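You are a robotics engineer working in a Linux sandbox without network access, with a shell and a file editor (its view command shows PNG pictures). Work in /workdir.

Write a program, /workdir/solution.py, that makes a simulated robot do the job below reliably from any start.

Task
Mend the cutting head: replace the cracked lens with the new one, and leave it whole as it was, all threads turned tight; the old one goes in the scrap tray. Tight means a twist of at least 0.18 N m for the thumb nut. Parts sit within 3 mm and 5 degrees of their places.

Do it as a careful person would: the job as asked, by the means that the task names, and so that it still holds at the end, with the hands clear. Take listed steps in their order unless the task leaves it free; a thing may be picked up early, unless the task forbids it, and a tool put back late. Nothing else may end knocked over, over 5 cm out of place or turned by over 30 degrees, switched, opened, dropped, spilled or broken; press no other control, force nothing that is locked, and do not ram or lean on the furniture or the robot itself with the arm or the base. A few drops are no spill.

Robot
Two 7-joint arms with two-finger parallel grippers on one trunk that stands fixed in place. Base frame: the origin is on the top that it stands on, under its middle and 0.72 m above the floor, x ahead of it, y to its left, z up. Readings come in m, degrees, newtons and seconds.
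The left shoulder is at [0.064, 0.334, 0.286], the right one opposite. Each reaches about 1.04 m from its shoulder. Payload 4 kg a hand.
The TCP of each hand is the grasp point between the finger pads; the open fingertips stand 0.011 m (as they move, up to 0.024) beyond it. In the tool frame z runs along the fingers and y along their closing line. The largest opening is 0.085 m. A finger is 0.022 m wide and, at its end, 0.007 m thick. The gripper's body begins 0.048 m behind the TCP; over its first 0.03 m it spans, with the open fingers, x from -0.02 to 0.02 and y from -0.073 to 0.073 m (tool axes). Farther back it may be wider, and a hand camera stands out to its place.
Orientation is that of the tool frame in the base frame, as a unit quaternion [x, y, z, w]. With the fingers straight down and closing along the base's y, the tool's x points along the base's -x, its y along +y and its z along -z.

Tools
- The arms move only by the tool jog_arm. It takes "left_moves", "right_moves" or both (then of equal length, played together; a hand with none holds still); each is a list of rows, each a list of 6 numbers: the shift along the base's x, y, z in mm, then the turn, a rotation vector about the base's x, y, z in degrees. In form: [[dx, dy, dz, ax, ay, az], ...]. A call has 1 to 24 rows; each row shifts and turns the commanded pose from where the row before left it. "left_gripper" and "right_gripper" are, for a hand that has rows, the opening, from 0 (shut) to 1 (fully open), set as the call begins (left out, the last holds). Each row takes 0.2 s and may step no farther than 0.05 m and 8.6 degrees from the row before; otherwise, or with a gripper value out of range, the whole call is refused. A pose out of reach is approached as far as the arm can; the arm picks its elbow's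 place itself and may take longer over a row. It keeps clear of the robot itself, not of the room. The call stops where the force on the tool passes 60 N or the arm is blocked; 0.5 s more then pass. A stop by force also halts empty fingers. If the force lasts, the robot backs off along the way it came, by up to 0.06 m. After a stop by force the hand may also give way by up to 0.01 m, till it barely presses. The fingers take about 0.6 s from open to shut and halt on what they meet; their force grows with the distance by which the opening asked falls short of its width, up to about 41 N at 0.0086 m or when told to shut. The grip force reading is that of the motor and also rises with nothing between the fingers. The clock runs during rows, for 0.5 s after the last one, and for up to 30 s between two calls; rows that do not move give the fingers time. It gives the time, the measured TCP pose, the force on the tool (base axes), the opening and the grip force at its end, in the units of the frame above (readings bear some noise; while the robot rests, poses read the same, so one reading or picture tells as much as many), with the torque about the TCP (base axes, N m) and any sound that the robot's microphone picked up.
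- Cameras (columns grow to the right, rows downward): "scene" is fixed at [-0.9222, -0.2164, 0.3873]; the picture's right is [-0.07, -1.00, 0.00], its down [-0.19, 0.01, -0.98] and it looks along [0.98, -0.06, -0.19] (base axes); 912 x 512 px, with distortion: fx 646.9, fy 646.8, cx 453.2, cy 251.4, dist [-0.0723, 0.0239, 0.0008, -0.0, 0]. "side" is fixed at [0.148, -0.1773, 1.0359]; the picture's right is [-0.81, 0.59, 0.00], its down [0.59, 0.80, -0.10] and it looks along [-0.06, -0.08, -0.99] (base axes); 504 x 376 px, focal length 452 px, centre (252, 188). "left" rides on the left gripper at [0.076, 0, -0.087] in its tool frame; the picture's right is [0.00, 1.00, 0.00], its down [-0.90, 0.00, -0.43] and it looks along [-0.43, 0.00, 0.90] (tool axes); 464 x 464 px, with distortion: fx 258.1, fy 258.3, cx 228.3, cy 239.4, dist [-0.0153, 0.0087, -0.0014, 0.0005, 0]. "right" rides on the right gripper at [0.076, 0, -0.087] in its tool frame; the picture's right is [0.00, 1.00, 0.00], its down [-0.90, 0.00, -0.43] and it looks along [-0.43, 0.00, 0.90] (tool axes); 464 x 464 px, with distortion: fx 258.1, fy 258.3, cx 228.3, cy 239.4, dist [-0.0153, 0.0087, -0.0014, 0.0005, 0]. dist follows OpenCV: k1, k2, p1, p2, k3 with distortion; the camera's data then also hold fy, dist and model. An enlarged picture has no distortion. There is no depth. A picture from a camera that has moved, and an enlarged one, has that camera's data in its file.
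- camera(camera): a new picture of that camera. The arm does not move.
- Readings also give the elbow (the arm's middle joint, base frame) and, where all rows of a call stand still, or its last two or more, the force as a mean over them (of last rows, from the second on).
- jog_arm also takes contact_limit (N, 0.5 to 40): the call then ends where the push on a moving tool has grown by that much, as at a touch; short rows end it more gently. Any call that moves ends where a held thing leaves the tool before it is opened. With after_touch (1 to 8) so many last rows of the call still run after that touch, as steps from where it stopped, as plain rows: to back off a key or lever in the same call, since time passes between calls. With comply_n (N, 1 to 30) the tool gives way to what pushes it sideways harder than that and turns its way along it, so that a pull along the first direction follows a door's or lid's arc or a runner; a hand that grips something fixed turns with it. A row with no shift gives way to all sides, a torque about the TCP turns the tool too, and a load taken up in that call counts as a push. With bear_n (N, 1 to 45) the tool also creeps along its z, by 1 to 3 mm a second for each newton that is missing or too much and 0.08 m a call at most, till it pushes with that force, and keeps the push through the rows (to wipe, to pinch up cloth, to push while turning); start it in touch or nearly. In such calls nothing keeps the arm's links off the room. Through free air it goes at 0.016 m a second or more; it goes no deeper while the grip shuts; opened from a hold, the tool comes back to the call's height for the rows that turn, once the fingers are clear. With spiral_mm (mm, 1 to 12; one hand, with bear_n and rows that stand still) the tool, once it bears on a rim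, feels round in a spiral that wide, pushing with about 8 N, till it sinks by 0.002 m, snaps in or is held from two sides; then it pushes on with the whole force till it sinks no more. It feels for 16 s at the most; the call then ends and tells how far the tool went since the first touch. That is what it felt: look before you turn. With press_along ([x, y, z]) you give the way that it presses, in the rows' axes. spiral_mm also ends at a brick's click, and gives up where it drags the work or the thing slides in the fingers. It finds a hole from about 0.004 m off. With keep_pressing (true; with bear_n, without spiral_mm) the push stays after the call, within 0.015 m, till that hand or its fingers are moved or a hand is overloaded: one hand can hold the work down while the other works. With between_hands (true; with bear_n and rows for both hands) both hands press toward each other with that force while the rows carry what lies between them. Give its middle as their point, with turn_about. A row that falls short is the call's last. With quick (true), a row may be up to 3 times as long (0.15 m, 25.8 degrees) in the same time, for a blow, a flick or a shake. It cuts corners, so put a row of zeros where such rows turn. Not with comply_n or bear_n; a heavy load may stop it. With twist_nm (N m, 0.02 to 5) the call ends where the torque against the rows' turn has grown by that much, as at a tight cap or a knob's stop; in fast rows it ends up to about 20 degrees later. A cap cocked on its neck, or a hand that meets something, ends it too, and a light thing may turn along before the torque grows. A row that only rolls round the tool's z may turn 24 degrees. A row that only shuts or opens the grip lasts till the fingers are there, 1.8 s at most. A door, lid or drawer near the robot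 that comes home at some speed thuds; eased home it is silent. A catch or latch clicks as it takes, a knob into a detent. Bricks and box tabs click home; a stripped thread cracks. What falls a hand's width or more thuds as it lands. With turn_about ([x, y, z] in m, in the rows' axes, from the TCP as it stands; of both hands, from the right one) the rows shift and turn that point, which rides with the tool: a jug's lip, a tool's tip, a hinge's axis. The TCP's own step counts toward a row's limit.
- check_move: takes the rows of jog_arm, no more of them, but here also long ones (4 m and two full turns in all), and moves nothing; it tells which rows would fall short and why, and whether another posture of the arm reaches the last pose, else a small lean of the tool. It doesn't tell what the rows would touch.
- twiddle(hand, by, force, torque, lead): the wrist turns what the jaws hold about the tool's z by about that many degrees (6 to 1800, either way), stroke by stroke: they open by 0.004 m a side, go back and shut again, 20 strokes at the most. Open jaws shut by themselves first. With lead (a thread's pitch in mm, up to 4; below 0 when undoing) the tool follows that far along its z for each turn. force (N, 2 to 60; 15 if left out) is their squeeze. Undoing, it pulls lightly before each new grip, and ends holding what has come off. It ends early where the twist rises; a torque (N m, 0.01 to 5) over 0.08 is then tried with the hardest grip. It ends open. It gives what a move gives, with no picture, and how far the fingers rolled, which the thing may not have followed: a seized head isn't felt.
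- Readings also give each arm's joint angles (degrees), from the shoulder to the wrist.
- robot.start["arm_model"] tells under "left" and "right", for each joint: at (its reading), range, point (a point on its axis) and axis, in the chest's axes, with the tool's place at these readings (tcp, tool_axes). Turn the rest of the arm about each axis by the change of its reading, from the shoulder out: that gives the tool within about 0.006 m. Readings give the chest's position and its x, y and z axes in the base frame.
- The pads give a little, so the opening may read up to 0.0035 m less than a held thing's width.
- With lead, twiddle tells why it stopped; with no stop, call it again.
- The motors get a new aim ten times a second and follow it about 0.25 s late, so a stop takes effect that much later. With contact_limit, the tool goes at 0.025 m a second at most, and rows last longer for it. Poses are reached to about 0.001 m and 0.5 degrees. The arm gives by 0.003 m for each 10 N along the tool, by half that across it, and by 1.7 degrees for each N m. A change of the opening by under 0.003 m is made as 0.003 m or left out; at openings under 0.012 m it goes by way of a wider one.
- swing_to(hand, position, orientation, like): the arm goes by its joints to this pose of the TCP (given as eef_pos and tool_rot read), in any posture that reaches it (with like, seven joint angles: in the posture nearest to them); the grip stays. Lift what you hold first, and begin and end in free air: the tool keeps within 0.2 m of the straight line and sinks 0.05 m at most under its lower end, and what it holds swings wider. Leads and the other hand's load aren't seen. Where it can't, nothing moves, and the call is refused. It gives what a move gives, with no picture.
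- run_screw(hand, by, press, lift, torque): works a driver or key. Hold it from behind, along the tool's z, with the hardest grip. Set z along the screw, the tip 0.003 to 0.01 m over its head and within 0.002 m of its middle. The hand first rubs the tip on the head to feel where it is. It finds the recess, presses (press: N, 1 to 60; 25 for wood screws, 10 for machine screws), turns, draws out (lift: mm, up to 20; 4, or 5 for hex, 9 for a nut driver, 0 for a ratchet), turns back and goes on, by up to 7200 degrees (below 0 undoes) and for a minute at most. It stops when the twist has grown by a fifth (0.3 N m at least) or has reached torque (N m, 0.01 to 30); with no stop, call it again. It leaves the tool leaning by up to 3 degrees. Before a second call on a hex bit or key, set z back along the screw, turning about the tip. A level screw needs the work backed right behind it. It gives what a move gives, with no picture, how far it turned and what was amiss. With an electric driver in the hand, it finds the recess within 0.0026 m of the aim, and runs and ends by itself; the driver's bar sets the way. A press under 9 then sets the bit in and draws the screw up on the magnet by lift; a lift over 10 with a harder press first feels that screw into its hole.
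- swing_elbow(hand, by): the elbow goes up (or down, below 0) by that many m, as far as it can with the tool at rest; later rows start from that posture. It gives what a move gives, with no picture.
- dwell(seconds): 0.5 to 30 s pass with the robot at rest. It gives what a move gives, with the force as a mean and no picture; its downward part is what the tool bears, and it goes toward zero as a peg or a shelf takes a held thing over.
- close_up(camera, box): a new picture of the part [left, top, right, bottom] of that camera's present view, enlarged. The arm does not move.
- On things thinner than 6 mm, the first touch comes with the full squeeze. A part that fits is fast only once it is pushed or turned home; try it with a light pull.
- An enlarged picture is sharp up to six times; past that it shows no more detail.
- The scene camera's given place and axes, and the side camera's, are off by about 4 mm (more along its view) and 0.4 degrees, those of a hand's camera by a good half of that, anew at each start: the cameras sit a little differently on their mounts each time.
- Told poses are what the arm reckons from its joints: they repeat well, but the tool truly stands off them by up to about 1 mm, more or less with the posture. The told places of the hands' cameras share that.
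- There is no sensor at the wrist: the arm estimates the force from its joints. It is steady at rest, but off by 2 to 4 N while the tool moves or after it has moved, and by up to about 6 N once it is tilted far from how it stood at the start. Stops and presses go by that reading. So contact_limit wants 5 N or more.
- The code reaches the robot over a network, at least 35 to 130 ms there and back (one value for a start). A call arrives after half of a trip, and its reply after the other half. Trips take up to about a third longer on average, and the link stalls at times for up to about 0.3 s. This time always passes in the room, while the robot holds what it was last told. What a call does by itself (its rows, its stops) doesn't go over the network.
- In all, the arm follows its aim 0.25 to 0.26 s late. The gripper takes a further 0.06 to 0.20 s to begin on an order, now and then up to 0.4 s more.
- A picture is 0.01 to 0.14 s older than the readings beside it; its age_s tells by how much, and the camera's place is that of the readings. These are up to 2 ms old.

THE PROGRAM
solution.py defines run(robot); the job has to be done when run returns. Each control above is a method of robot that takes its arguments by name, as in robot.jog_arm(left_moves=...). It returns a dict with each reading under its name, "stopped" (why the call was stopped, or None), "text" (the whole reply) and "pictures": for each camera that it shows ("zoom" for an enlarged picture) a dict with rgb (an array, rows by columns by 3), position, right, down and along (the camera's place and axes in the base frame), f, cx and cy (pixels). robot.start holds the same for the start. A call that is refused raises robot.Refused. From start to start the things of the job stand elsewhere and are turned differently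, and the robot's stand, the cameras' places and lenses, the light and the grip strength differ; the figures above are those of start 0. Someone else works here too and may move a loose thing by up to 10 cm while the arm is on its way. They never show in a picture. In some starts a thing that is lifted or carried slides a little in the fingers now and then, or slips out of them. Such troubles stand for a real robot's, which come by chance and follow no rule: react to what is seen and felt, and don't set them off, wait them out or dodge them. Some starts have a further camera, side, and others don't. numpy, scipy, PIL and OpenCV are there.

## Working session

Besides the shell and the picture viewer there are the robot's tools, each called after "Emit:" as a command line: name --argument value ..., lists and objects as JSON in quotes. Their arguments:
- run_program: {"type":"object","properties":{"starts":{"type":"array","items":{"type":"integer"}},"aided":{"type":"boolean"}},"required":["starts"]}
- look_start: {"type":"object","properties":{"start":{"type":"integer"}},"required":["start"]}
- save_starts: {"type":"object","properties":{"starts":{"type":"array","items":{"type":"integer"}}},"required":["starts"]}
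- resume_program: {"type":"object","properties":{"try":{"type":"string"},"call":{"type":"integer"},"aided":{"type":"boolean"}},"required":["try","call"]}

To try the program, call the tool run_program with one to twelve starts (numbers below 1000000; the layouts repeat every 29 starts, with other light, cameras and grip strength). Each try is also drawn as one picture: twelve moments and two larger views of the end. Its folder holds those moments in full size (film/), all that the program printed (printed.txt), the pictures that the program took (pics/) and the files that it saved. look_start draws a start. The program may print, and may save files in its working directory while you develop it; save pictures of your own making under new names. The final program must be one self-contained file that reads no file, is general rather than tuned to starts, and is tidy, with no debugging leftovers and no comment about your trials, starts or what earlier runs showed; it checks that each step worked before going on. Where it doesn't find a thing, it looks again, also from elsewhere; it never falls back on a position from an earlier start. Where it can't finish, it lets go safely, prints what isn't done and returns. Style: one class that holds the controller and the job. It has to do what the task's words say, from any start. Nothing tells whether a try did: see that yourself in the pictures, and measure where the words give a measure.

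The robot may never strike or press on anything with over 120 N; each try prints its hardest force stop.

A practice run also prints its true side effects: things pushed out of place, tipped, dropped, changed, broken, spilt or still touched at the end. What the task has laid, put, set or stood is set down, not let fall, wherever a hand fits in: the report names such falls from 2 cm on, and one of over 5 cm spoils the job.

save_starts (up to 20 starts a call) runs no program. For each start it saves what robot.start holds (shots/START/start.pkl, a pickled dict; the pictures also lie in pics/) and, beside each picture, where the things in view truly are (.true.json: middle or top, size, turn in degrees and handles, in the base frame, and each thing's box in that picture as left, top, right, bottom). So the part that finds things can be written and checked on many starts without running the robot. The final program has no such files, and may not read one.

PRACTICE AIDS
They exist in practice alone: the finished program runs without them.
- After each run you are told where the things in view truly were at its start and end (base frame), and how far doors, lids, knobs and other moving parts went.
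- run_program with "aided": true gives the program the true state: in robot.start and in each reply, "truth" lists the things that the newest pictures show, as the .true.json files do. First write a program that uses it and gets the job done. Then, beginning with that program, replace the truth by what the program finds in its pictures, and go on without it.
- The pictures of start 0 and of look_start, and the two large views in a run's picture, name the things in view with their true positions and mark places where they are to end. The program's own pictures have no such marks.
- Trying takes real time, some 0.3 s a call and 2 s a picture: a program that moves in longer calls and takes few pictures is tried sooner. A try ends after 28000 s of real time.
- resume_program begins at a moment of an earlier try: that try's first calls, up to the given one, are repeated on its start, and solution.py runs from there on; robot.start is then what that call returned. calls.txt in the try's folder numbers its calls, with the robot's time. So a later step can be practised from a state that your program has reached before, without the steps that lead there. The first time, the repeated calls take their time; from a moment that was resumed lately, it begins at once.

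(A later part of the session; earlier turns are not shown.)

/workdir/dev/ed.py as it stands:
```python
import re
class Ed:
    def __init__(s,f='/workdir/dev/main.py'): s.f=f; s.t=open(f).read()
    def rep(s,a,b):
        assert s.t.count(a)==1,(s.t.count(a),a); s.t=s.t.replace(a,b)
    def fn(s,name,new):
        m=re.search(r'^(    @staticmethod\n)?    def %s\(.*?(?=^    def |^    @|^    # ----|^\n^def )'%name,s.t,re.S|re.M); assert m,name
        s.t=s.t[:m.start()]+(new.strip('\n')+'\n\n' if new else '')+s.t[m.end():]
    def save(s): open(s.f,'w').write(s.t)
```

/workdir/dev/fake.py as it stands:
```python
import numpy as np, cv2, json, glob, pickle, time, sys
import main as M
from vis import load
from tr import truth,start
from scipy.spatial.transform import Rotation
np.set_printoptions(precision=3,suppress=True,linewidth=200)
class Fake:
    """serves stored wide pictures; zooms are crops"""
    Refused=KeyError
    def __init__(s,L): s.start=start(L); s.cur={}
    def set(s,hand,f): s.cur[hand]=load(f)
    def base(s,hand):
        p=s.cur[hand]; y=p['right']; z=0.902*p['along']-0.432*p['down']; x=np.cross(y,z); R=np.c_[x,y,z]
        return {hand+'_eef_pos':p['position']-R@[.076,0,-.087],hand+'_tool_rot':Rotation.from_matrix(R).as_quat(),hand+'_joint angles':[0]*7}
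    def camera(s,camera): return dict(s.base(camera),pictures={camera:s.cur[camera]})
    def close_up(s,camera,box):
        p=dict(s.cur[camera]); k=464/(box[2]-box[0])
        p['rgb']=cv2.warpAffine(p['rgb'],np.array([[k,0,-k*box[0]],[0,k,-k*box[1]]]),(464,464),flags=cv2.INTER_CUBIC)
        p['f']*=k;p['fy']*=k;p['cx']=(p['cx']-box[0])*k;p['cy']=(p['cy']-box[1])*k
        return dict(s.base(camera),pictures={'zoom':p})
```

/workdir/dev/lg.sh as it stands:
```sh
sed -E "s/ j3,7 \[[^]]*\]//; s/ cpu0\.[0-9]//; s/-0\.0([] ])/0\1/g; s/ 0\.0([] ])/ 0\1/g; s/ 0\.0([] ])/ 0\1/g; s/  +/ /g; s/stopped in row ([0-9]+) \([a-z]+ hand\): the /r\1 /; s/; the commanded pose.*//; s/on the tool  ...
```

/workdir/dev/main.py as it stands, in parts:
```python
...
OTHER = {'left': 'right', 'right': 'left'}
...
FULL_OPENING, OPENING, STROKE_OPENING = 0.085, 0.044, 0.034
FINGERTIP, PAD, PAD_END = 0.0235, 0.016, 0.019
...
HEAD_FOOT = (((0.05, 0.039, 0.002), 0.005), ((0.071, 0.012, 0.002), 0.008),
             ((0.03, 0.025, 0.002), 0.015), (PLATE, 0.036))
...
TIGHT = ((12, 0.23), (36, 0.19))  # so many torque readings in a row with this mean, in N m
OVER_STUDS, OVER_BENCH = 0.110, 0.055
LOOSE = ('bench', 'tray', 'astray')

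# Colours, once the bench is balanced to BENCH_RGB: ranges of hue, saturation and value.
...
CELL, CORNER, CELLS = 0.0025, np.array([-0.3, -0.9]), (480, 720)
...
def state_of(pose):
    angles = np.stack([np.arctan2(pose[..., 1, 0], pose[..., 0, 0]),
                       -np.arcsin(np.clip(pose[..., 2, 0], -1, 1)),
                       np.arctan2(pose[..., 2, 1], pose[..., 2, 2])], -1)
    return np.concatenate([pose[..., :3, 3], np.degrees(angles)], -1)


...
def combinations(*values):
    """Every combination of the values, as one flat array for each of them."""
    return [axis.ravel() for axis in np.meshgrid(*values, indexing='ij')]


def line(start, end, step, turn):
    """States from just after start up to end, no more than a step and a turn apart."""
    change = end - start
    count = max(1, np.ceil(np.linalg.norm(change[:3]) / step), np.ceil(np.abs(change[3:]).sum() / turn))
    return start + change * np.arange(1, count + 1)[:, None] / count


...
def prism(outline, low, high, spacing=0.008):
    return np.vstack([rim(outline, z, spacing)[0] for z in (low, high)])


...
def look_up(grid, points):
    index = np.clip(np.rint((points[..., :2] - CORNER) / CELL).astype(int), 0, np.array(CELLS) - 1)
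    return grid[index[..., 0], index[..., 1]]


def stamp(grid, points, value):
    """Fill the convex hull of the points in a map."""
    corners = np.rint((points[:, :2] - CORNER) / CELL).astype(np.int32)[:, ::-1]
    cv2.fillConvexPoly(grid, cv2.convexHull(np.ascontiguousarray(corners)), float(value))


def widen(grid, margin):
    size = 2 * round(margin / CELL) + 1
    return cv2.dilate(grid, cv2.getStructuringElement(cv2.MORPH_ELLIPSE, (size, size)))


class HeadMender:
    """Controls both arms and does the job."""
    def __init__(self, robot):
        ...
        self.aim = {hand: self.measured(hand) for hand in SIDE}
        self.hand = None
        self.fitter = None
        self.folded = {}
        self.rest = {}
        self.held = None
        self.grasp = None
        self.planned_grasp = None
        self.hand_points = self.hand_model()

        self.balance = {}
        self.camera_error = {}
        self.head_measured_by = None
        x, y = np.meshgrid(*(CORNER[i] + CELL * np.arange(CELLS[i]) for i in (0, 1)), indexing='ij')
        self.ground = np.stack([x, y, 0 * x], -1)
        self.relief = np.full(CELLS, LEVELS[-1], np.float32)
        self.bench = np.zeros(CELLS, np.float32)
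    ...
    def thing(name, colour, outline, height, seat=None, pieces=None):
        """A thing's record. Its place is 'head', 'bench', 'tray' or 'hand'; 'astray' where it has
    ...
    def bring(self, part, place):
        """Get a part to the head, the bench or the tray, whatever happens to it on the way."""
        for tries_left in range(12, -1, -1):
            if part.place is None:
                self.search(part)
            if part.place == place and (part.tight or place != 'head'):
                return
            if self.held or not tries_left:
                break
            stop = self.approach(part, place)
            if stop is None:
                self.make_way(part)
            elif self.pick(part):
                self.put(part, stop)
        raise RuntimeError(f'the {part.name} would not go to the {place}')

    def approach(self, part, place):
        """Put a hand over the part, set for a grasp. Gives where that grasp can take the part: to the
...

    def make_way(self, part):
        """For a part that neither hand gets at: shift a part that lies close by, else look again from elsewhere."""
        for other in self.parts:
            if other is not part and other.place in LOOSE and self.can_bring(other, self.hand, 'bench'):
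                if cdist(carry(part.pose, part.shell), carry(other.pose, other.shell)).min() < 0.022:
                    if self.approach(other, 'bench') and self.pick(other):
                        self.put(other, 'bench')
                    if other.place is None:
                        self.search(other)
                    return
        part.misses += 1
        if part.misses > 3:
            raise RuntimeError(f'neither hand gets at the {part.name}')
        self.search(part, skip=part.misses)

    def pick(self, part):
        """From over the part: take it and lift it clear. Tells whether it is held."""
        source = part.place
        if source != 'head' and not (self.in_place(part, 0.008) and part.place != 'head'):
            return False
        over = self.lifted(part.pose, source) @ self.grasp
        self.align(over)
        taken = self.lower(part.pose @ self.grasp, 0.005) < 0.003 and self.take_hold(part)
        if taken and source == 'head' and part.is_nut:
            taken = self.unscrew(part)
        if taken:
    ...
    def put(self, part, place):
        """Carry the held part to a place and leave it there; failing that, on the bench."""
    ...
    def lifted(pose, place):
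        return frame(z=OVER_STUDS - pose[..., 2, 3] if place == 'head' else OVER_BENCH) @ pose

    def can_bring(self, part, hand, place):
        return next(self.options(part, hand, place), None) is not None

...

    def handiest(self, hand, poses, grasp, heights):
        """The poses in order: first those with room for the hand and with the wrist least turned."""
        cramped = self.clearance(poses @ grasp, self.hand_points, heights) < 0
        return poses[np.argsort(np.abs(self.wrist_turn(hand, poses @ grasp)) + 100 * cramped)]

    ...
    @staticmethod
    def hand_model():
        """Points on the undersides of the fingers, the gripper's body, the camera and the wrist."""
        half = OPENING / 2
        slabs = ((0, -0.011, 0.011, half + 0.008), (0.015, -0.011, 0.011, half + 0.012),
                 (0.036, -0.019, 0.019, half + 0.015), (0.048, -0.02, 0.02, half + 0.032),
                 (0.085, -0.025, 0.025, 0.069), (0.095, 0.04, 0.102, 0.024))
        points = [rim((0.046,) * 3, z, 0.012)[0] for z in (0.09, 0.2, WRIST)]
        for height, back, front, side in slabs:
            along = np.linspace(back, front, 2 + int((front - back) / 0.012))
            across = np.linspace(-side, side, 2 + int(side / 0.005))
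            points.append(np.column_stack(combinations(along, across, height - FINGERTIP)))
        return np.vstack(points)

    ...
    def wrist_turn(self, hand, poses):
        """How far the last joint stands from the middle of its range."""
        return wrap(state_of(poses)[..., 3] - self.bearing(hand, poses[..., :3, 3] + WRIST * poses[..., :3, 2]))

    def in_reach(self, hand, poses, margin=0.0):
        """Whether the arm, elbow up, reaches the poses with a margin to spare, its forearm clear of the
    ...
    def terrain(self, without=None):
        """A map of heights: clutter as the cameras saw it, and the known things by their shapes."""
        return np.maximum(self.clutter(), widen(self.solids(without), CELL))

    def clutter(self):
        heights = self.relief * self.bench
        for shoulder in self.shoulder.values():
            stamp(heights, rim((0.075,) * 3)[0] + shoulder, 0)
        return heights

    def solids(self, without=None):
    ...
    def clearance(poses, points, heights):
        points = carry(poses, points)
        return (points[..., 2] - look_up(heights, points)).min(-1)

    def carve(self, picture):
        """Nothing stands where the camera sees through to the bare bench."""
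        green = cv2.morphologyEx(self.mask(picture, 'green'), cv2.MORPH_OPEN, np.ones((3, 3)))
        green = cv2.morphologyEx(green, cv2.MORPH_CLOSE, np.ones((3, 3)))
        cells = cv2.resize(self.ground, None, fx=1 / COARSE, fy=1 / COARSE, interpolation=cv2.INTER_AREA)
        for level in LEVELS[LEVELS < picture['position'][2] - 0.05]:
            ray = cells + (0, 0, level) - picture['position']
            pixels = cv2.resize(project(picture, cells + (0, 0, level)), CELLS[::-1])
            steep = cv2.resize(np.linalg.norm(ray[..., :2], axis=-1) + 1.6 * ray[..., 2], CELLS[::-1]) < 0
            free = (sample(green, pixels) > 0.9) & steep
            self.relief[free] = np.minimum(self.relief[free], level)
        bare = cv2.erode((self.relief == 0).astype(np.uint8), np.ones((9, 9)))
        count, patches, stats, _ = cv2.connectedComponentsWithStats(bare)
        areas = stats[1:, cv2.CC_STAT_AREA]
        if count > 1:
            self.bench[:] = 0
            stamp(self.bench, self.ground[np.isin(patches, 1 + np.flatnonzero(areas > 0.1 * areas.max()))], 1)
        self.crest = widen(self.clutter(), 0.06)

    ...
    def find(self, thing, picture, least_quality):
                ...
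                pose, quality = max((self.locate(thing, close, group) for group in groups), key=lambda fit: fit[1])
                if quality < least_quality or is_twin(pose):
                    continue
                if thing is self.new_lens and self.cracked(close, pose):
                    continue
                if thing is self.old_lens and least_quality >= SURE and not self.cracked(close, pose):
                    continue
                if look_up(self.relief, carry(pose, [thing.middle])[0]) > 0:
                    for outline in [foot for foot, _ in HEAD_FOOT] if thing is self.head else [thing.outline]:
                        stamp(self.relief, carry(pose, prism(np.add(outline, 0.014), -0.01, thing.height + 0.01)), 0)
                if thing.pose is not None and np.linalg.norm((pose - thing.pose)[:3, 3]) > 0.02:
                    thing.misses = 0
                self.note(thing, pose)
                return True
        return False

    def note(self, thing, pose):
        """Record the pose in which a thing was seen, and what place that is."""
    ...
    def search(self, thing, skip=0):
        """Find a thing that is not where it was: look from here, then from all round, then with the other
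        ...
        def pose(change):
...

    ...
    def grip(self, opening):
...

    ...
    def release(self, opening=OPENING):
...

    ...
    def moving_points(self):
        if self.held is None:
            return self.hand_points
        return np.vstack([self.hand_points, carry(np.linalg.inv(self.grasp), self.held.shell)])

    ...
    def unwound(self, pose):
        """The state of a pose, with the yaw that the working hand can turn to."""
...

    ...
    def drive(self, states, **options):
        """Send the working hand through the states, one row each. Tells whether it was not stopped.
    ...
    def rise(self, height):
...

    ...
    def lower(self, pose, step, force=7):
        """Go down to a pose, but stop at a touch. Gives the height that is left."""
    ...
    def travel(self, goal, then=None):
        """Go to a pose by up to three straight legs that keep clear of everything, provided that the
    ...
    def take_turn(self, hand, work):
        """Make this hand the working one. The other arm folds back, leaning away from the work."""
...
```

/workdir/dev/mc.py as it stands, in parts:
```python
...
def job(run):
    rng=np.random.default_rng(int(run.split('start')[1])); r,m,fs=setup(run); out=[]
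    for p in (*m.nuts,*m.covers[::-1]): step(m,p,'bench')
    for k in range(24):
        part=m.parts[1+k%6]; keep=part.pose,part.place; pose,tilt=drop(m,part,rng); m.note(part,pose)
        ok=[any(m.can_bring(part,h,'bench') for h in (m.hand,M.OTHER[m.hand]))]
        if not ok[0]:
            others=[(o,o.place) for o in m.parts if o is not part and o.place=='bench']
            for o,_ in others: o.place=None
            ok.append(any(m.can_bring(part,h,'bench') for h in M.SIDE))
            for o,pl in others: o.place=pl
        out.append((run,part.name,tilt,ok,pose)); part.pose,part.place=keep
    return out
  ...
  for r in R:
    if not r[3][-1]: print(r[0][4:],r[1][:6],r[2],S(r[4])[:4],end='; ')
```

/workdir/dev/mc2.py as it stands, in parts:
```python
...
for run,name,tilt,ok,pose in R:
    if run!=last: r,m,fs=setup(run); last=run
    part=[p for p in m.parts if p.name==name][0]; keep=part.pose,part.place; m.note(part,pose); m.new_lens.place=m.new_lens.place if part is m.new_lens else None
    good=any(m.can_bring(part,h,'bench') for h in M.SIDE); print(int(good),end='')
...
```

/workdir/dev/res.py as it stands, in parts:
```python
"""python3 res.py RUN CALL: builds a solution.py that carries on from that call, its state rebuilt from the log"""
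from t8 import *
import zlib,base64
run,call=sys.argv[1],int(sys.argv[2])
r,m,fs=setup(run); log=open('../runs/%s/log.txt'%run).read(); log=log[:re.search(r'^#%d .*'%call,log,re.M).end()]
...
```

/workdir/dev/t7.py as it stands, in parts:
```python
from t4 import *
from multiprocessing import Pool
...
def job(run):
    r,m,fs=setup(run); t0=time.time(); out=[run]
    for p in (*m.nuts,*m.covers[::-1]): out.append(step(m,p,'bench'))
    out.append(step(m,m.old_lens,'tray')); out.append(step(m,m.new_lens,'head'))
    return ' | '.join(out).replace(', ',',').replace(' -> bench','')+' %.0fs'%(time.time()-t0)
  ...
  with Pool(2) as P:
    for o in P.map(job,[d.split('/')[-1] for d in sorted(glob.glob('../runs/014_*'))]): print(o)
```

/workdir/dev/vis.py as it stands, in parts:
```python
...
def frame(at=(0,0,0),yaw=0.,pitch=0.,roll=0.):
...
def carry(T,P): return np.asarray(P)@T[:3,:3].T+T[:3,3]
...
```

```bash
cd /workdir/dev; cat > e_.py <<'EOF'
from ed import Ed
e=Ed()
e.rep("OVER_STUDS, OVER_BENCH = 0.110, 0.055\n","OVER_STUDS, OVER_BENCH = 0.110, 0.055\nPUSH = 0.055\n")
e.rep("self.hand_points = self.hand_model()","self.hand_points = self.hand_model(OPENING)")
e.rep("def hand_model():","def hand_model(opening):")
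e.rep("half = OPENING / 2","half = opening / 2")
e.rep("""        if self.held is None:
            return self.hand_points
""","""        if self.held is None:
            return self.hand_model(self.reading[self.hand + '_width'])
""")
e.fn('make_way','''
    def make_way(self, part):
        """For a part that no grasp gets at: look at it again from elsewhere, and if that does not
        help, push it into the open."""
        if part.place == 'head':
            raise RuntimeError(f'neither hand gets at the {part.name}')
        part.misses += 1
        pushed = part.misses > 1 and any(self.push(part, hand) for hand in (self.hand, OTHER[self.hand]))
        self.search(part, skip=1 if pushed else part.misses)

    def push(self, part, hand):
        """Give the part a gentle push with the fingers shut. Tells whether the hand found a way to."""
        pushes = self.pushes(part, hand)
        if not pushes:
            return False
        self.take_turn(hand, part.pose)
        self.grip(0)
        start, end = next((push for push in pushes if self.travel(self.lifted(push[0], 'bench'), push[0])), (None,) * 2)
        if start is not None:
            if self.lower(start, 0.005) < 0.003:
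                self.drive(line(self.aim[hand], self.unwound(end), 0.005, 6), contact_limit=8)
            self.rise(2 * OVER_BENCH)
        self.release()
        return start is not None
''')
e.rep("""    def handiest(self, hand,""","""    def pushes(self, part, hand):
        \"\"\"Pairs of poses between which the shut fingers push a part clear of what hems it in, the best first.\"\"\"
        points, middle = carry(part.pose, part.shell), carry(part.pose, [part.middle])[0]
        bottom, top = points[:, 2].min(), points[:, 2].max()
        others = self.terrain(without=part)
        room = distance_transform_edt((others < bottom + 0.003) & (self.bench > 0)) * CELL
        angle, back, tip, yaw, pitch = combinations(np.radians(np.arange(0, 360, 15)), [0.03, 0.045, 0.065],
                                                    [0.004, 0.012, 0.024], np.arange(0, 360, 30), [0, 25, -25])
        way = np.c_[np.cos(angle), np.sin(angle), 0 * angle]
        tip = bottom + tip + 0.011 * np.sin(np.radians(np.abs(pitch)))
        start = frame(*(middle - back[:, None] * way)[:, :2].T, tip, yaw, pitch) @ frame(z=FINGERTIP)
        end = frame(*PUSH * way.T) @ start
        gap = look_up(room, points[::3] + 0.75 * PUSH * way[:, None]).min(1)
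        good = (tip < top - 0.002) & (gap > 0.004) & self.in_reach(hand, start, 0.006) & self.in_reach(hand, end, 0.006)
        shut = self.hand_model(0)
        for poses, hand_points, heights in ((start, shut, self.terrain()), (end, shut, others),
                                            ((start + end) / 2, shut, others),
                                            (frame(z=2 * OVER_BENCH) @ end, self.hand_points, others)):
            good[good] = self.clearance(poses[good], hand_points, heights) > 0
        cost = back + tip - 2 * np.minimum(gap, 0.04) + 0.0001 * np.abs(self.wrist_turn(hand, start))
        return [(start[k], end[k]) for k in np.flatnonzero(good)[np.argsort(cost[good])][:24:3]]

    def handiest(self, hand,""")
e.save()
EOF
python3 e_.py
cat > s2.py <<'EOF'
"""state rebuilt from map0.png and the log"""
from fake import *
import re
U=np.array([1e3,1e3,1e3,1,1,1]); V=lambda s:M.frame(*np.array(s.split(),float)/U)
S=lambda p:(M.state_of(p)*U).round().astype(int).tolist()
LUT=cv2.applyColorMap(np.arange(256,dtype=np.uint8)[:,None],cv2.COLORMAP_JET)[:,0].astype(int)
def setup(run):
    L=int(run.split('start')[1])%29; r=Fake(L); m=M.HeadMender(r); log=open('../runs/%s/log.txt'%run).read()
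    im=cv2.imread('../runs/%s/map0.png'%run)[::-1,::-1].astype(int); key=lambda a:a[...,0]*65536+a[...,1]*256+a[...,2]
    d=dict(zip(key(LUT),range(256))); h=np.vectorize(lambda k:d.get(k,-1))(key(im))
    m.bench=(h>=0).astype(np.float32); m.relief=np.where(h>=0,(h/255)**2*.3,.275).astype(np.float32)
    for th in (m.head,m.tray,m.new_lens):
        g=[x for x in re.findall(r'locate p\d+ %s \[(.*?)\] q([\d.]+)'%th.name,log) if float(x[1])>=.4]; m.note(th,V(g[0][0]))
    for part in (m.old_lens,*m.covers,*m.nuts): part.place,part.pose='head',m.head.pose@part.seat
    m.relief[M.widen(m.solids(),.006)>0]=0; m.crest=M.widen(m.clutter(),.06)
    g=re.search(r'(\w) follow<travel.*\n(?:.*\n)*?.*measure_head \[(.*?)\] cam \[(.*?)\]',log); m.hand=m.fitter='left' if g.group(1)=='l' else 'right'
    m.head.pose=V(g.group(2)); m.camera_error[m.hand]=np.array(g.group(3).split(),float)/1e3
    for part in (m.old_lens,*m.covers,*m.nuts): part.pose=m.head.pose@part.seat
    return r,m,None
EOF
sed -i 's/^from t4 import \*$/from s2 import */' t7.py; sed -i 's/^from t8 import \*$/from s2 import */' res.py
python3 - <<'EOF'
s=open('mc.py').read()
a=s.index("        if not ok[0]:"); b=s.index("        out.append")
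s=s[:a]+"""        while not ok[-1] and len(ok)<4:
            t0=time.time(); P=m.pushes(part,m.hand) or m.pushes(part,M.OTHER[m.hand])
            if not P: break
            a,b=P[0]; m.note(part,M.frame(*(.75*(b-a)[:3,3]))@part.pose); ok.append(any(m.can_bring(part,h,'bench') for h in (m.hand,M.OTHER[m.hand])))
"""+s[b:]
s=s.replace("'014_*'","'022_*'").replace("runs/014_*","runs/022_*").replace("S(r[4])[:4],end","S(r[4])[:4],len(r[3]),end")
open('mc.py','w').write(s)
EOF
time python3 mc.py
```

```text
nut 96 blocked 6 hard 3
flat 157 blocked 8 hard 5
edge 35 blocked 6 hard 1
start137 window 0 [264, -287, 0, -97] 1; start137 first  180.0 [343, -176, 35, 8] 1; start137 first  90.0 [110, -274, 13, 99] 1; start139 window 0 [175, -185, 0, 136] 1; start140 second 0.0 [231, -72, 0, 50] 1; start141 window 90 [301, -287, 18, -142] 1; start141 window 0 [273, -199, 0, -165] 1; start147 window 0 [241, -251, 0, -50] 1; start149 window 0 [130, 279, 0, 36] 1; 
real	0m25.594s
user	0m47.806s
sys	0m0.863s
```

```bash
cd /workdir/dev; sed -i "s/^    if run!=last: r,m,fs=setup(run); last=run/    if run!=last:\n        r,m,fs=setup(run); last=run\n        for p in (*m.nuts,*m.covers[::-1]): step(m,p,'bench')/; s/; m.new_lens.place=m.new_lens.place if part is m.new_lens else None//" mc2.py; python3 mc2.py
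```

```text
000000000
```

View /tmp/m.png

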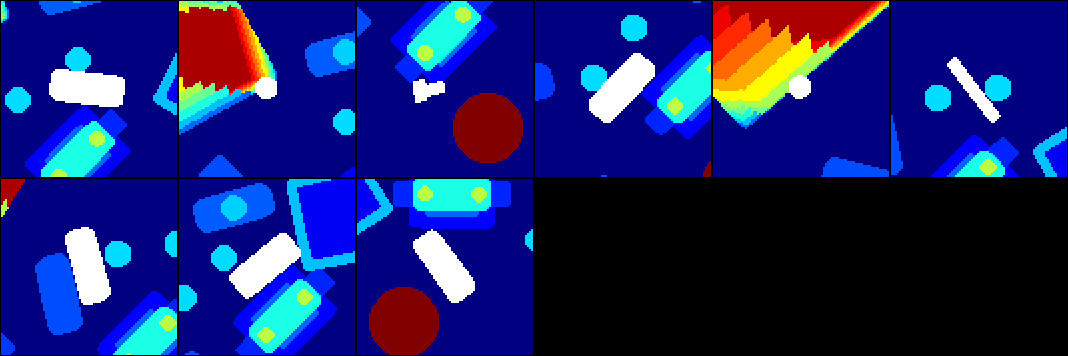

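```bash
cd /workdir/dev; cat > e_.py <<'EOF'
from ed import Ed
e=Ed()
e.fn('make_way','''
    def make_way(self, part):
        """For a part that no grasp gets at: look at it again from elsewhere; if that does not help,
        shift a part that lies close by, or else push it into the open."""
        if part.place == 'head':
            raise RuntimeError(f'neither hand gets at the {part.name}')
        part.misses += 1
        self.clear_map(part, part.pose)
        if part.misses > 1:
            for other in self.neighbours(part):
                if self.approach(other, 'bench'):
                    if self.pick(other):
                        self.put(other, 'bench')
                    if other.place is None:
                        self.search(other)
                    return
            if any(self.push(part, hand) for hand in (self.hand, OTHER[self.hand])):
                part.misses = 0
        self.search(part, skip=max(part.misses, 1))

    def neighbours(self, part):
        """The loose parts that lie within a finger's room of a part, the nearest first."""
        gaps = [(cdist(carry(part.pose, part.shell), carry(other.pose, other.shell)).min(), other)
                for other in self.parts if other is not part and other.place in LOOSE]
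        return [other for gap, other in sorted(gaps, key=lambda pair: pair[0]) if gap < 0.022]
''')
e.rep("""                    for outline in [foot for foot, _ in HEAD_FOOT] if thing is self.head else [thing.outline]:
                        stamp(self.relief, carry(pose, prism(np.add(outline, 0.014), -0.01, thing.height + 0.01)), 0)
""","""                    self.clear_map(thing, pose)
""")
e.rep("""    def carve(self, picture):""","""    def clear_map(self, thing, pose):
        \"\"\"What the cameras took for clutter on and right beside a known thing is the thing itself.\"\"\"
        for outline in [foot for foot, _ in HEAD_FOOT] if thing is self.head else [thing.outline]:
            stamp(self.relief, carry(pose, prism(np.add(outline, 0.014), -0.01, thing.height + 0.01)), 0)

    def carve(self, picture):""")
e.save()
EOF
python3 e_.py
python3 - <<'EOF'
s=open('mc.py').read()
s=s.replace("        while not ok[-1] and len(ok)<4:\n","""        rel=m.relief.copy(); gone=[]
        if not ok[0]: m.clear_map(part,pose); ok.append(any(m.can_bring(part,h,'bench') for h in M.SIDE))
        while not ok[-1] and len(ok)<6:
            N=[o for o in m.neighbours(part) if m.can_bring(o,m.hand,'bench')]
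            if N:
                gone.append((N[0],N[0].place)); N[0].place=None; ok.append(any(m.can_bring(part,h,'bench') for h in M.SIDE)); continue
""").replace("        out.append((run,","        m.relief=rel\n        for o,pl in gone: o.place=pl\n        out.append((run,").replace("range(24)","range(60)")
open('mc.py','w').write(s)
EOF
time python3 mc.py; python3 res.py 022_start140 279 only
```

```text
nut 240 blocked 16 hard 4
flat 387 blocked 15 hard 4
edge 93 blocked 9 hard 1
start137 first  90.0 [110, -274, 13, 99] 2; start140 second 0.0 [231, -72, 0, 50] 2; start140 second 74.5 [286, -144, 6, 133] 2; start142 second 74.5 [116, -342, 6, 56] 2; start143 spacer 0 [444, -241, 0, -30] 3; start145 nozzle 126.4 [97, -141, 23, 110] 6; start145 new le 0 [69, -264, 0, 16] 2; start147 window 0 [241, -251, 0, -50] 3; start149 window 0 [130, 279, 0, 36] 2; [('cracked lens', 'head'), ('new lens', 'bench'), ('spacer plate', 'head'), ('window cell', 'head'), ('nozzle block', 'head'), ('first thumb nut', 'bench'), ('second thumb nut', None)]
real	0m59.108s
user	1m54.169s
sys	0m1.080s
```

Emit:
resume_program --try "022_start140" --call 279 --aided true

```text
start 140: the program ran to its end; ended at 377 s after 5 calls; force stops 0; side effects: none; picture: runs/023_start140/film.png
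truly, at the start (base frame, m): new lens middle [0.03, -0.104, 0.006], turned 134.0 degrees; spacer plate middle [0.177, -0.276, 0.053], turned -45.0 degrees; window cell middle [0.177, -0.276, 0.064], turned -45.0 degrees; nozzle block middle [0.177, -0.276, 0.086], turned -45.0 degrees; thumb nut middle [0.153, -0.252, 0.101], turned -45.0 degrees; thumb nut middle [0.201, -0.3, 0.101], turned -45.0 degrees; cracked lens middle [0.177, -0.276, 0.042], turned -45.0 degrees; scrap top [0.252, -0.472, 0.004], turned -67.0 degrees; leaflet middle [0.388, -0.096, 0.133], turned -49.0 degrees; scrap tray middle [0.252, -0.472, 0.015], turned -67.0 degrees
truly, at the end (base frame, m): new lens middle [0.03, -0.104, 0.006], turned 134.0 degrees; spacer plate middle [0.177, -0.276, 0.053], turned -45.0 degrees; window cell middle [0.177, -0.276, 0.064], turned -45.0 degrees; nozzle block middle [0.177, -0.276, 0.087], turned -45.0 degrees; thumb nut middle [0.239, -0.2, 0.018], turned -139.0 degrees; thumb nut middle [0.224, -0.186, 0.018], turned -101.0 degrees; cracked lens middle [0.177, -0.276, 0.042], turned -45.0 degrees; scrap top [0.252, -0.472, 0.004], turned -67.0 degrees; leaflet middle [0.388, -0.096, 0.133], turned -49.0 degrees; scrap tray middle [0.252, -0.472, 0.015], turned -67.0 degrees; blue lead middle [-0.126, 0.111, 0.003]; purple lead middle [-0.182, 0.055, 0.003]; red lead middle [-0.239, -0.002, 0.003]
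                                                                      ~~~~~~~~^^^^^^^^^
  File "solution.py", line 83, in state_of
    angles = np.stack([np.arctan2(pose[..., 1, 0], pose[..., 0, 0]),
                                  ~~~~^^^^^^^^^^^
TypeError: 'NoneType' object is not subscriptable

Not done: the new lens is not on the head; the first thumb nut is not on the head; the second thumb nut is not on the head; the first thumb nut is not tightened; the cracked lens is not in the scrap tray.
```

```bash
cd /workdir; d=$(ls -d runs/*_start140 | tail -1); sh dev/lg.sh $d/log.txt | grep -v "q0.[0-3]\|q-0\|glide<" | cut -c1-150 | head -48
```

```text
#1 376s l grip<release [175.2 -149.3 70.8 -75.2 0.2 0] F [-2.4 1.1 0.1] T0.12 w44.3 
 > locate p4 second thumb nut [224.6 -186.2 35.0 180.0 0 180.0] q0.74 TRUE [224 -186] z0 yaw-101 tilt180 cpu1.2
 > search second thumb nut cpu1.4
Traceback (most recent call last):
 File "solution.py", line 1537, in run
 try: m.mend(); _map(m,'map1.png')
 ~~~~~~^^
 File "solution.py", line 243, in mend
 self.bring(part, 'bench')
 ~~~~~~~~~~^^^^^^^^^^^^^^^
 File "solution.py", line 1551, in <lambda>
 HeadMender.bring=lambda s,p,pl:None if (_S['building'] and pl=='bench') or (_S['only'] and (p.name!=_S['only'] or (not _S['building'] and pl=='head')
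 ~~^^^^^^^^
 File "solution.py", line 322, in bring
 stop = self.approach(part, place)
 File "solution.py", line 1510, in w
 t=time.process_time(); r=f(s,*a,**k); txt=show(s,r,*a)
 ~~~~^^^^^^^^
 File "solution.py", line 1523, in <lambda>
 _wrap('approach',lambda s,r,p,pl:'%s -> %s via %s grasp %s'%(p.name,pl,r,_st(state_of(s.grasp))))
 ~~~~~~~~^^^^^^^^^
 File "solution.py", line 83, in state_of
 angles = np.stack([np.arctan2(pose[..., 1, 0], pose[..., 0, 0]),
 ~~~~^^^^^^^^^^^
TypeError: 'NoneType' object is not subscriptable
```

```bash
cd /workdir/dev; ls; cat tail.py; cat res.py; cat mk.sh; wc -l main.py
```

```text
a.png
base.py
e_.py
ed.py
fake.py
kin.py
lg.sh
m0.png
m12.png
m18.png
m24.png
m6.png
main.py
main_013.py
main_014.py
main_015.py
main_016.py
main_017.py
main_022.py
masks.py
mc.py
mc2.py
mk.sh
mont.py
pic.py
res.py
s2.py
sum.sh
t.py
t1.py
t10.py
t11.py
t12.py
t2.py
t3.py
t4.py
t5.py
t6.py
t7.py
t8.py
t9.py
t_.py
tail.py
tr.py
vis.py


# ======================= development harness
import sys, time, traceback
def _fmt(a,n=1): return '['+' '.join(('%.'+str(n)+'f')%v for v in np.ravel(a))+']'
def _st(s): return _fmt(np.asarray(s)*[1e3,1e3,1e3,1,1,1])
class _Log:
    def __init__(s,robot): s._r=robot; s.start=robot.start; s.Refused=robot.Refused; s.n=0; s.p=0; s.m=None; s.truth={}
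    def __getattr__(s,name):
        def call(**k):
            s.n+=1
            try: r=getattr(s._r,name)(**k)
            except s.Refused as e: print('#%d REFUSED'%s.n,name,k if name!='jog_arm' else '',e); raise
            h=k.get('hand') or k.get('camera') or ('left' if 'left_moves' in k else 'right')
            who='<'.join([f.name for f in traceback.extract_stack()[-2::-1] if f.name not in('drive','w','call')][:2])
            ex=' '.join(l for l in r['text'].split('\n') if not l.startswith(("left_","right_","chest","clock","left joints","right joints")))
            if name=='check_move':
                if 'every row' not in r['text']: print('#%d check(%s) %d rows:'%(s.n,who,len(k[h+'_moves'])),ex[:330])
            elif name in('camera','close_up'):
                s.truth=r.get('truth',[]); s.p+=1; print('#%d pic %d'%(s.n,s.p),h,who)
            else:
                if s.m: s.m.reading.update(r)
                o={a:b for a,b in k.items() if 'moves' not in a and a not in('hand','position','orientation','like')}
                print('#%d %.0fs %s %s'%(s.n,r['clock'],h[0],who),_st(s.m.measured(h)),'F',_fmt(r[h+'_force']),'T%.2f'%r[h+'_ft_torque'][2],'w%.1f'%(r[h+'_width']*1e3),'j3,7',_fmt(np.array(r[h+'_joint angles'])[[2,6]],0),'STOP' if r['stopped'] else '',ex[:200])
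            return r
        return call
def _wrap(name,show):
    f=getattr(HeadMender,name)
    def w(s,*a,**k):
        t=time.process_time(); r=f(s,*a,**k); txt=show(s,r,*a)
        if txt is not None: print('   >',name,txt,'cpu%.1f'%(time.process_time()-t))
        return r
    setattr(HeadMender,name,w)
def _tr(s,th,pose):
    n='thumb nut' if th.is_nut else 'nozzle block' if th is s.head else th.name
    c=[t for t in s.robot.truth if t['name']==n]
    if not c: return ''
    t=min(c,key=lambda t:np.linalg.norm(t['centre'][:2]-pose[:2,3]))
    return 'TRUE %s z%.0f yaw%d tilt%d'%(_fmt(np.array(t['centre'][:2])*1e3,0),t['foot_top_z'][0]*1e3,t['yaw'],t['tilt'])
_wrap('fit',lambda s,r,th,p,g,f:None if any(x.name=='locate' for x in traceback.extract_stack()) or (th is s.held and f[4]) else 'p%d %s %s q%.2f d%s %s'%(s.robot.p,th.name,_st(state_of(r[0])),r[1],_st(state_of(np.linalg.inv(g)@r[0])),_tr(s,th,r[0])))
_wrap('locate',lambda s,r,th,p,g:'p%d %s %s q%.2f %s'%(s.robot.p,th.name,_st(state_of(r[0])),r[1],_tr(s,th,r[0]@frame(0,0,th.height/2))))
_wrap('measure_grasp',lambda s,r,p:'%s'%_st(state_of(s.grasp)))
_wrap('approach',lambda s,r,p,pl:'%s -> %s via %s grasp %s'%(p.name,pl,r,_st(state_of(s.grasp))))
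_wrap('pick',lambda s,r,p:'%s %s'%(p.name,r))
_wrap('put',lambda s,r,p,pl:'%s %s now %s'%(p.name,pl,p.place))
_wrap('search',lambda s,r,p:'%s'%p.name)
_wrap('screw',lambda s,r,*a:'%s idle %.2f'%(r,np.mean(s.idle_twists[s.hand])))
_wrap('travel',lambda s,r,g,*a:None if r else 'FAILED '+_st(state_of(g)))
_wrap('measure_head',lambda s,r:'%s cam %s'%(_st(state_of(s.head.pose)),_fmt(s.camera_error[s.hand]*1e3)))
def _map(m,name):
    h=m.terrain(); im=cv2.applyColorMap((np.sqrt(np.clip(h/0.3,0,1))*255).astype(np.uint8),cv2.COLORMAP_JET); im[(m.bench==0)&(h==0)]=60
    cv2.imwrite(name,im[::-1,::-1])
_wrap('choose_hand',lambda s,r:_map(s,'map0.png'))
def run(robot):
    out=sys.stdout; sys.stdout=open('log.txt','w',buffering=1)
    L=_Log(robot); m=L.m=HeadMender(L)
    try: m.mend(); _map(m,'map1.png')
    except Exception: print(traceback.format_exc()); print(traceback.format_exc()[-300:],file=out)
    sys.stdout=out; m.report()
"""python3 res.py RUN CALL: builds a solution.py that carries on from that call, its state rebuilt from the log"""
from s2 import *
import zlib,base64
run,call=sys.argv[1],int(sys.argv[2])
r,m,fs=setup(run); log=open('../runs/%s/log.txt'%run).read(); log=log[:re.search(r'^#%d .*'%call,log,re.M).end()]
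U=np.array([1e3,1e3,1e3,1,1,1]); V=lambda s:M.frame(*np.array(s.split(),float)/U)
g=re.findall(r'measure_head \[(.*?)\] cam',log); m.head.pose=V(g[-1])
for th in m.parts+[m.tray]:
    g=[x for x in re.findall(r'locate p\d+ %s \[(.*?)\] q([\d.]+)'%th.name,log) if float(x[1])>.45]
    if g: m.note(th,V(g[-1][0]))
    elif th.place=='head': th.pose=m.head.pose@th.seat
    if th.is_nut: th.tight=th.place=='head'
lost=re.findall(r'> approach (.*?) ->',log)[-1]; h,st=re.findall(r'\ds (\w) \S+ \[(.*?)\]',log)[-1]
th=[p for p in m.parts if p.name==lost][0]; th.place=None; th.pose=V(st)@M.frame(z=-.0265)
m.hand='left' if h=='l' else 'right'
st=dict(things=[(t.place,t.pose.tolist(),t.tight) for t in m.parts+[m.tray,m.head]],
  plain=dict(hand=m.hand,fitter=m.fitter,head_measured_by=m.fitter,folded={M.OTHER[m.hand]:float(np.clip(-M.SIDE[M.OTHER[m.hand]]*m.bearing(M.OTHER[m.hand],m.head.pose[:3,3]),-25,40))},rest={k:[18,0,0,75,0,105,-8] for k in M.SIDE}),
  maps={k:getattr(m,k).astype(np.float32).tobytes() for k in('relief','bench','crest')},
  dicts={k:{a:b.tolist() for a,b in getattr(m,k).items()} for k in('balance','camera_error')},building='approach new lens' in log, only=sys.argv[3:] and lost)
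src=open('main.py').read()+open('tail.py').read()+'''
import pickle,zlib,base64
_S=pickle.loads(zlib.decompress(base64.b64decode(%r)))
def _survey(s):
    for t,(pl,po,ti) in zip(s.parts+[s.tray,s.head],_S['things']): t.place,t.pose,t.tight=pl,np.array(po),ti
    s.__dict__.update(_S['plain'])
    for k,v in _S['maps'].items(): setattr(s,k,np.frombuffer(v,np.float32).reshape(CELLS).copy())
    for k,v in _S['dicts'].items(): setattr(s,k,{a:np.float32(b) for a,b in v.items()})
    s.robot.start['pictures']={h:s.robot._r.camera(camera=h)['pictures'][h] for h in SIDE}; s.robot.p=2; s.release()
HeadMender.survey=_survey; HeadMender.choose_hand=lambda s:None
_b=HeadMender.bring
HeadMender.bring=lambda s,p,pl:None if (_S['building'] and pl=='bench') or (_S['only'] and (p.name!=_S['only'] or (not _S['building'] and pl=='head'))) else _b(s,p,pl)
'''%base64.b64encode(zlib.compress(pickle.dumps(st)))
open('../solution.py','w').write(src); print([(t.name,t.place) for t in m.parts])
cd /workdir/dev; cat main.py tail.py > ../solution.py; python3 -m py_compile ../solution.py && echo ok
1480 main.py
```

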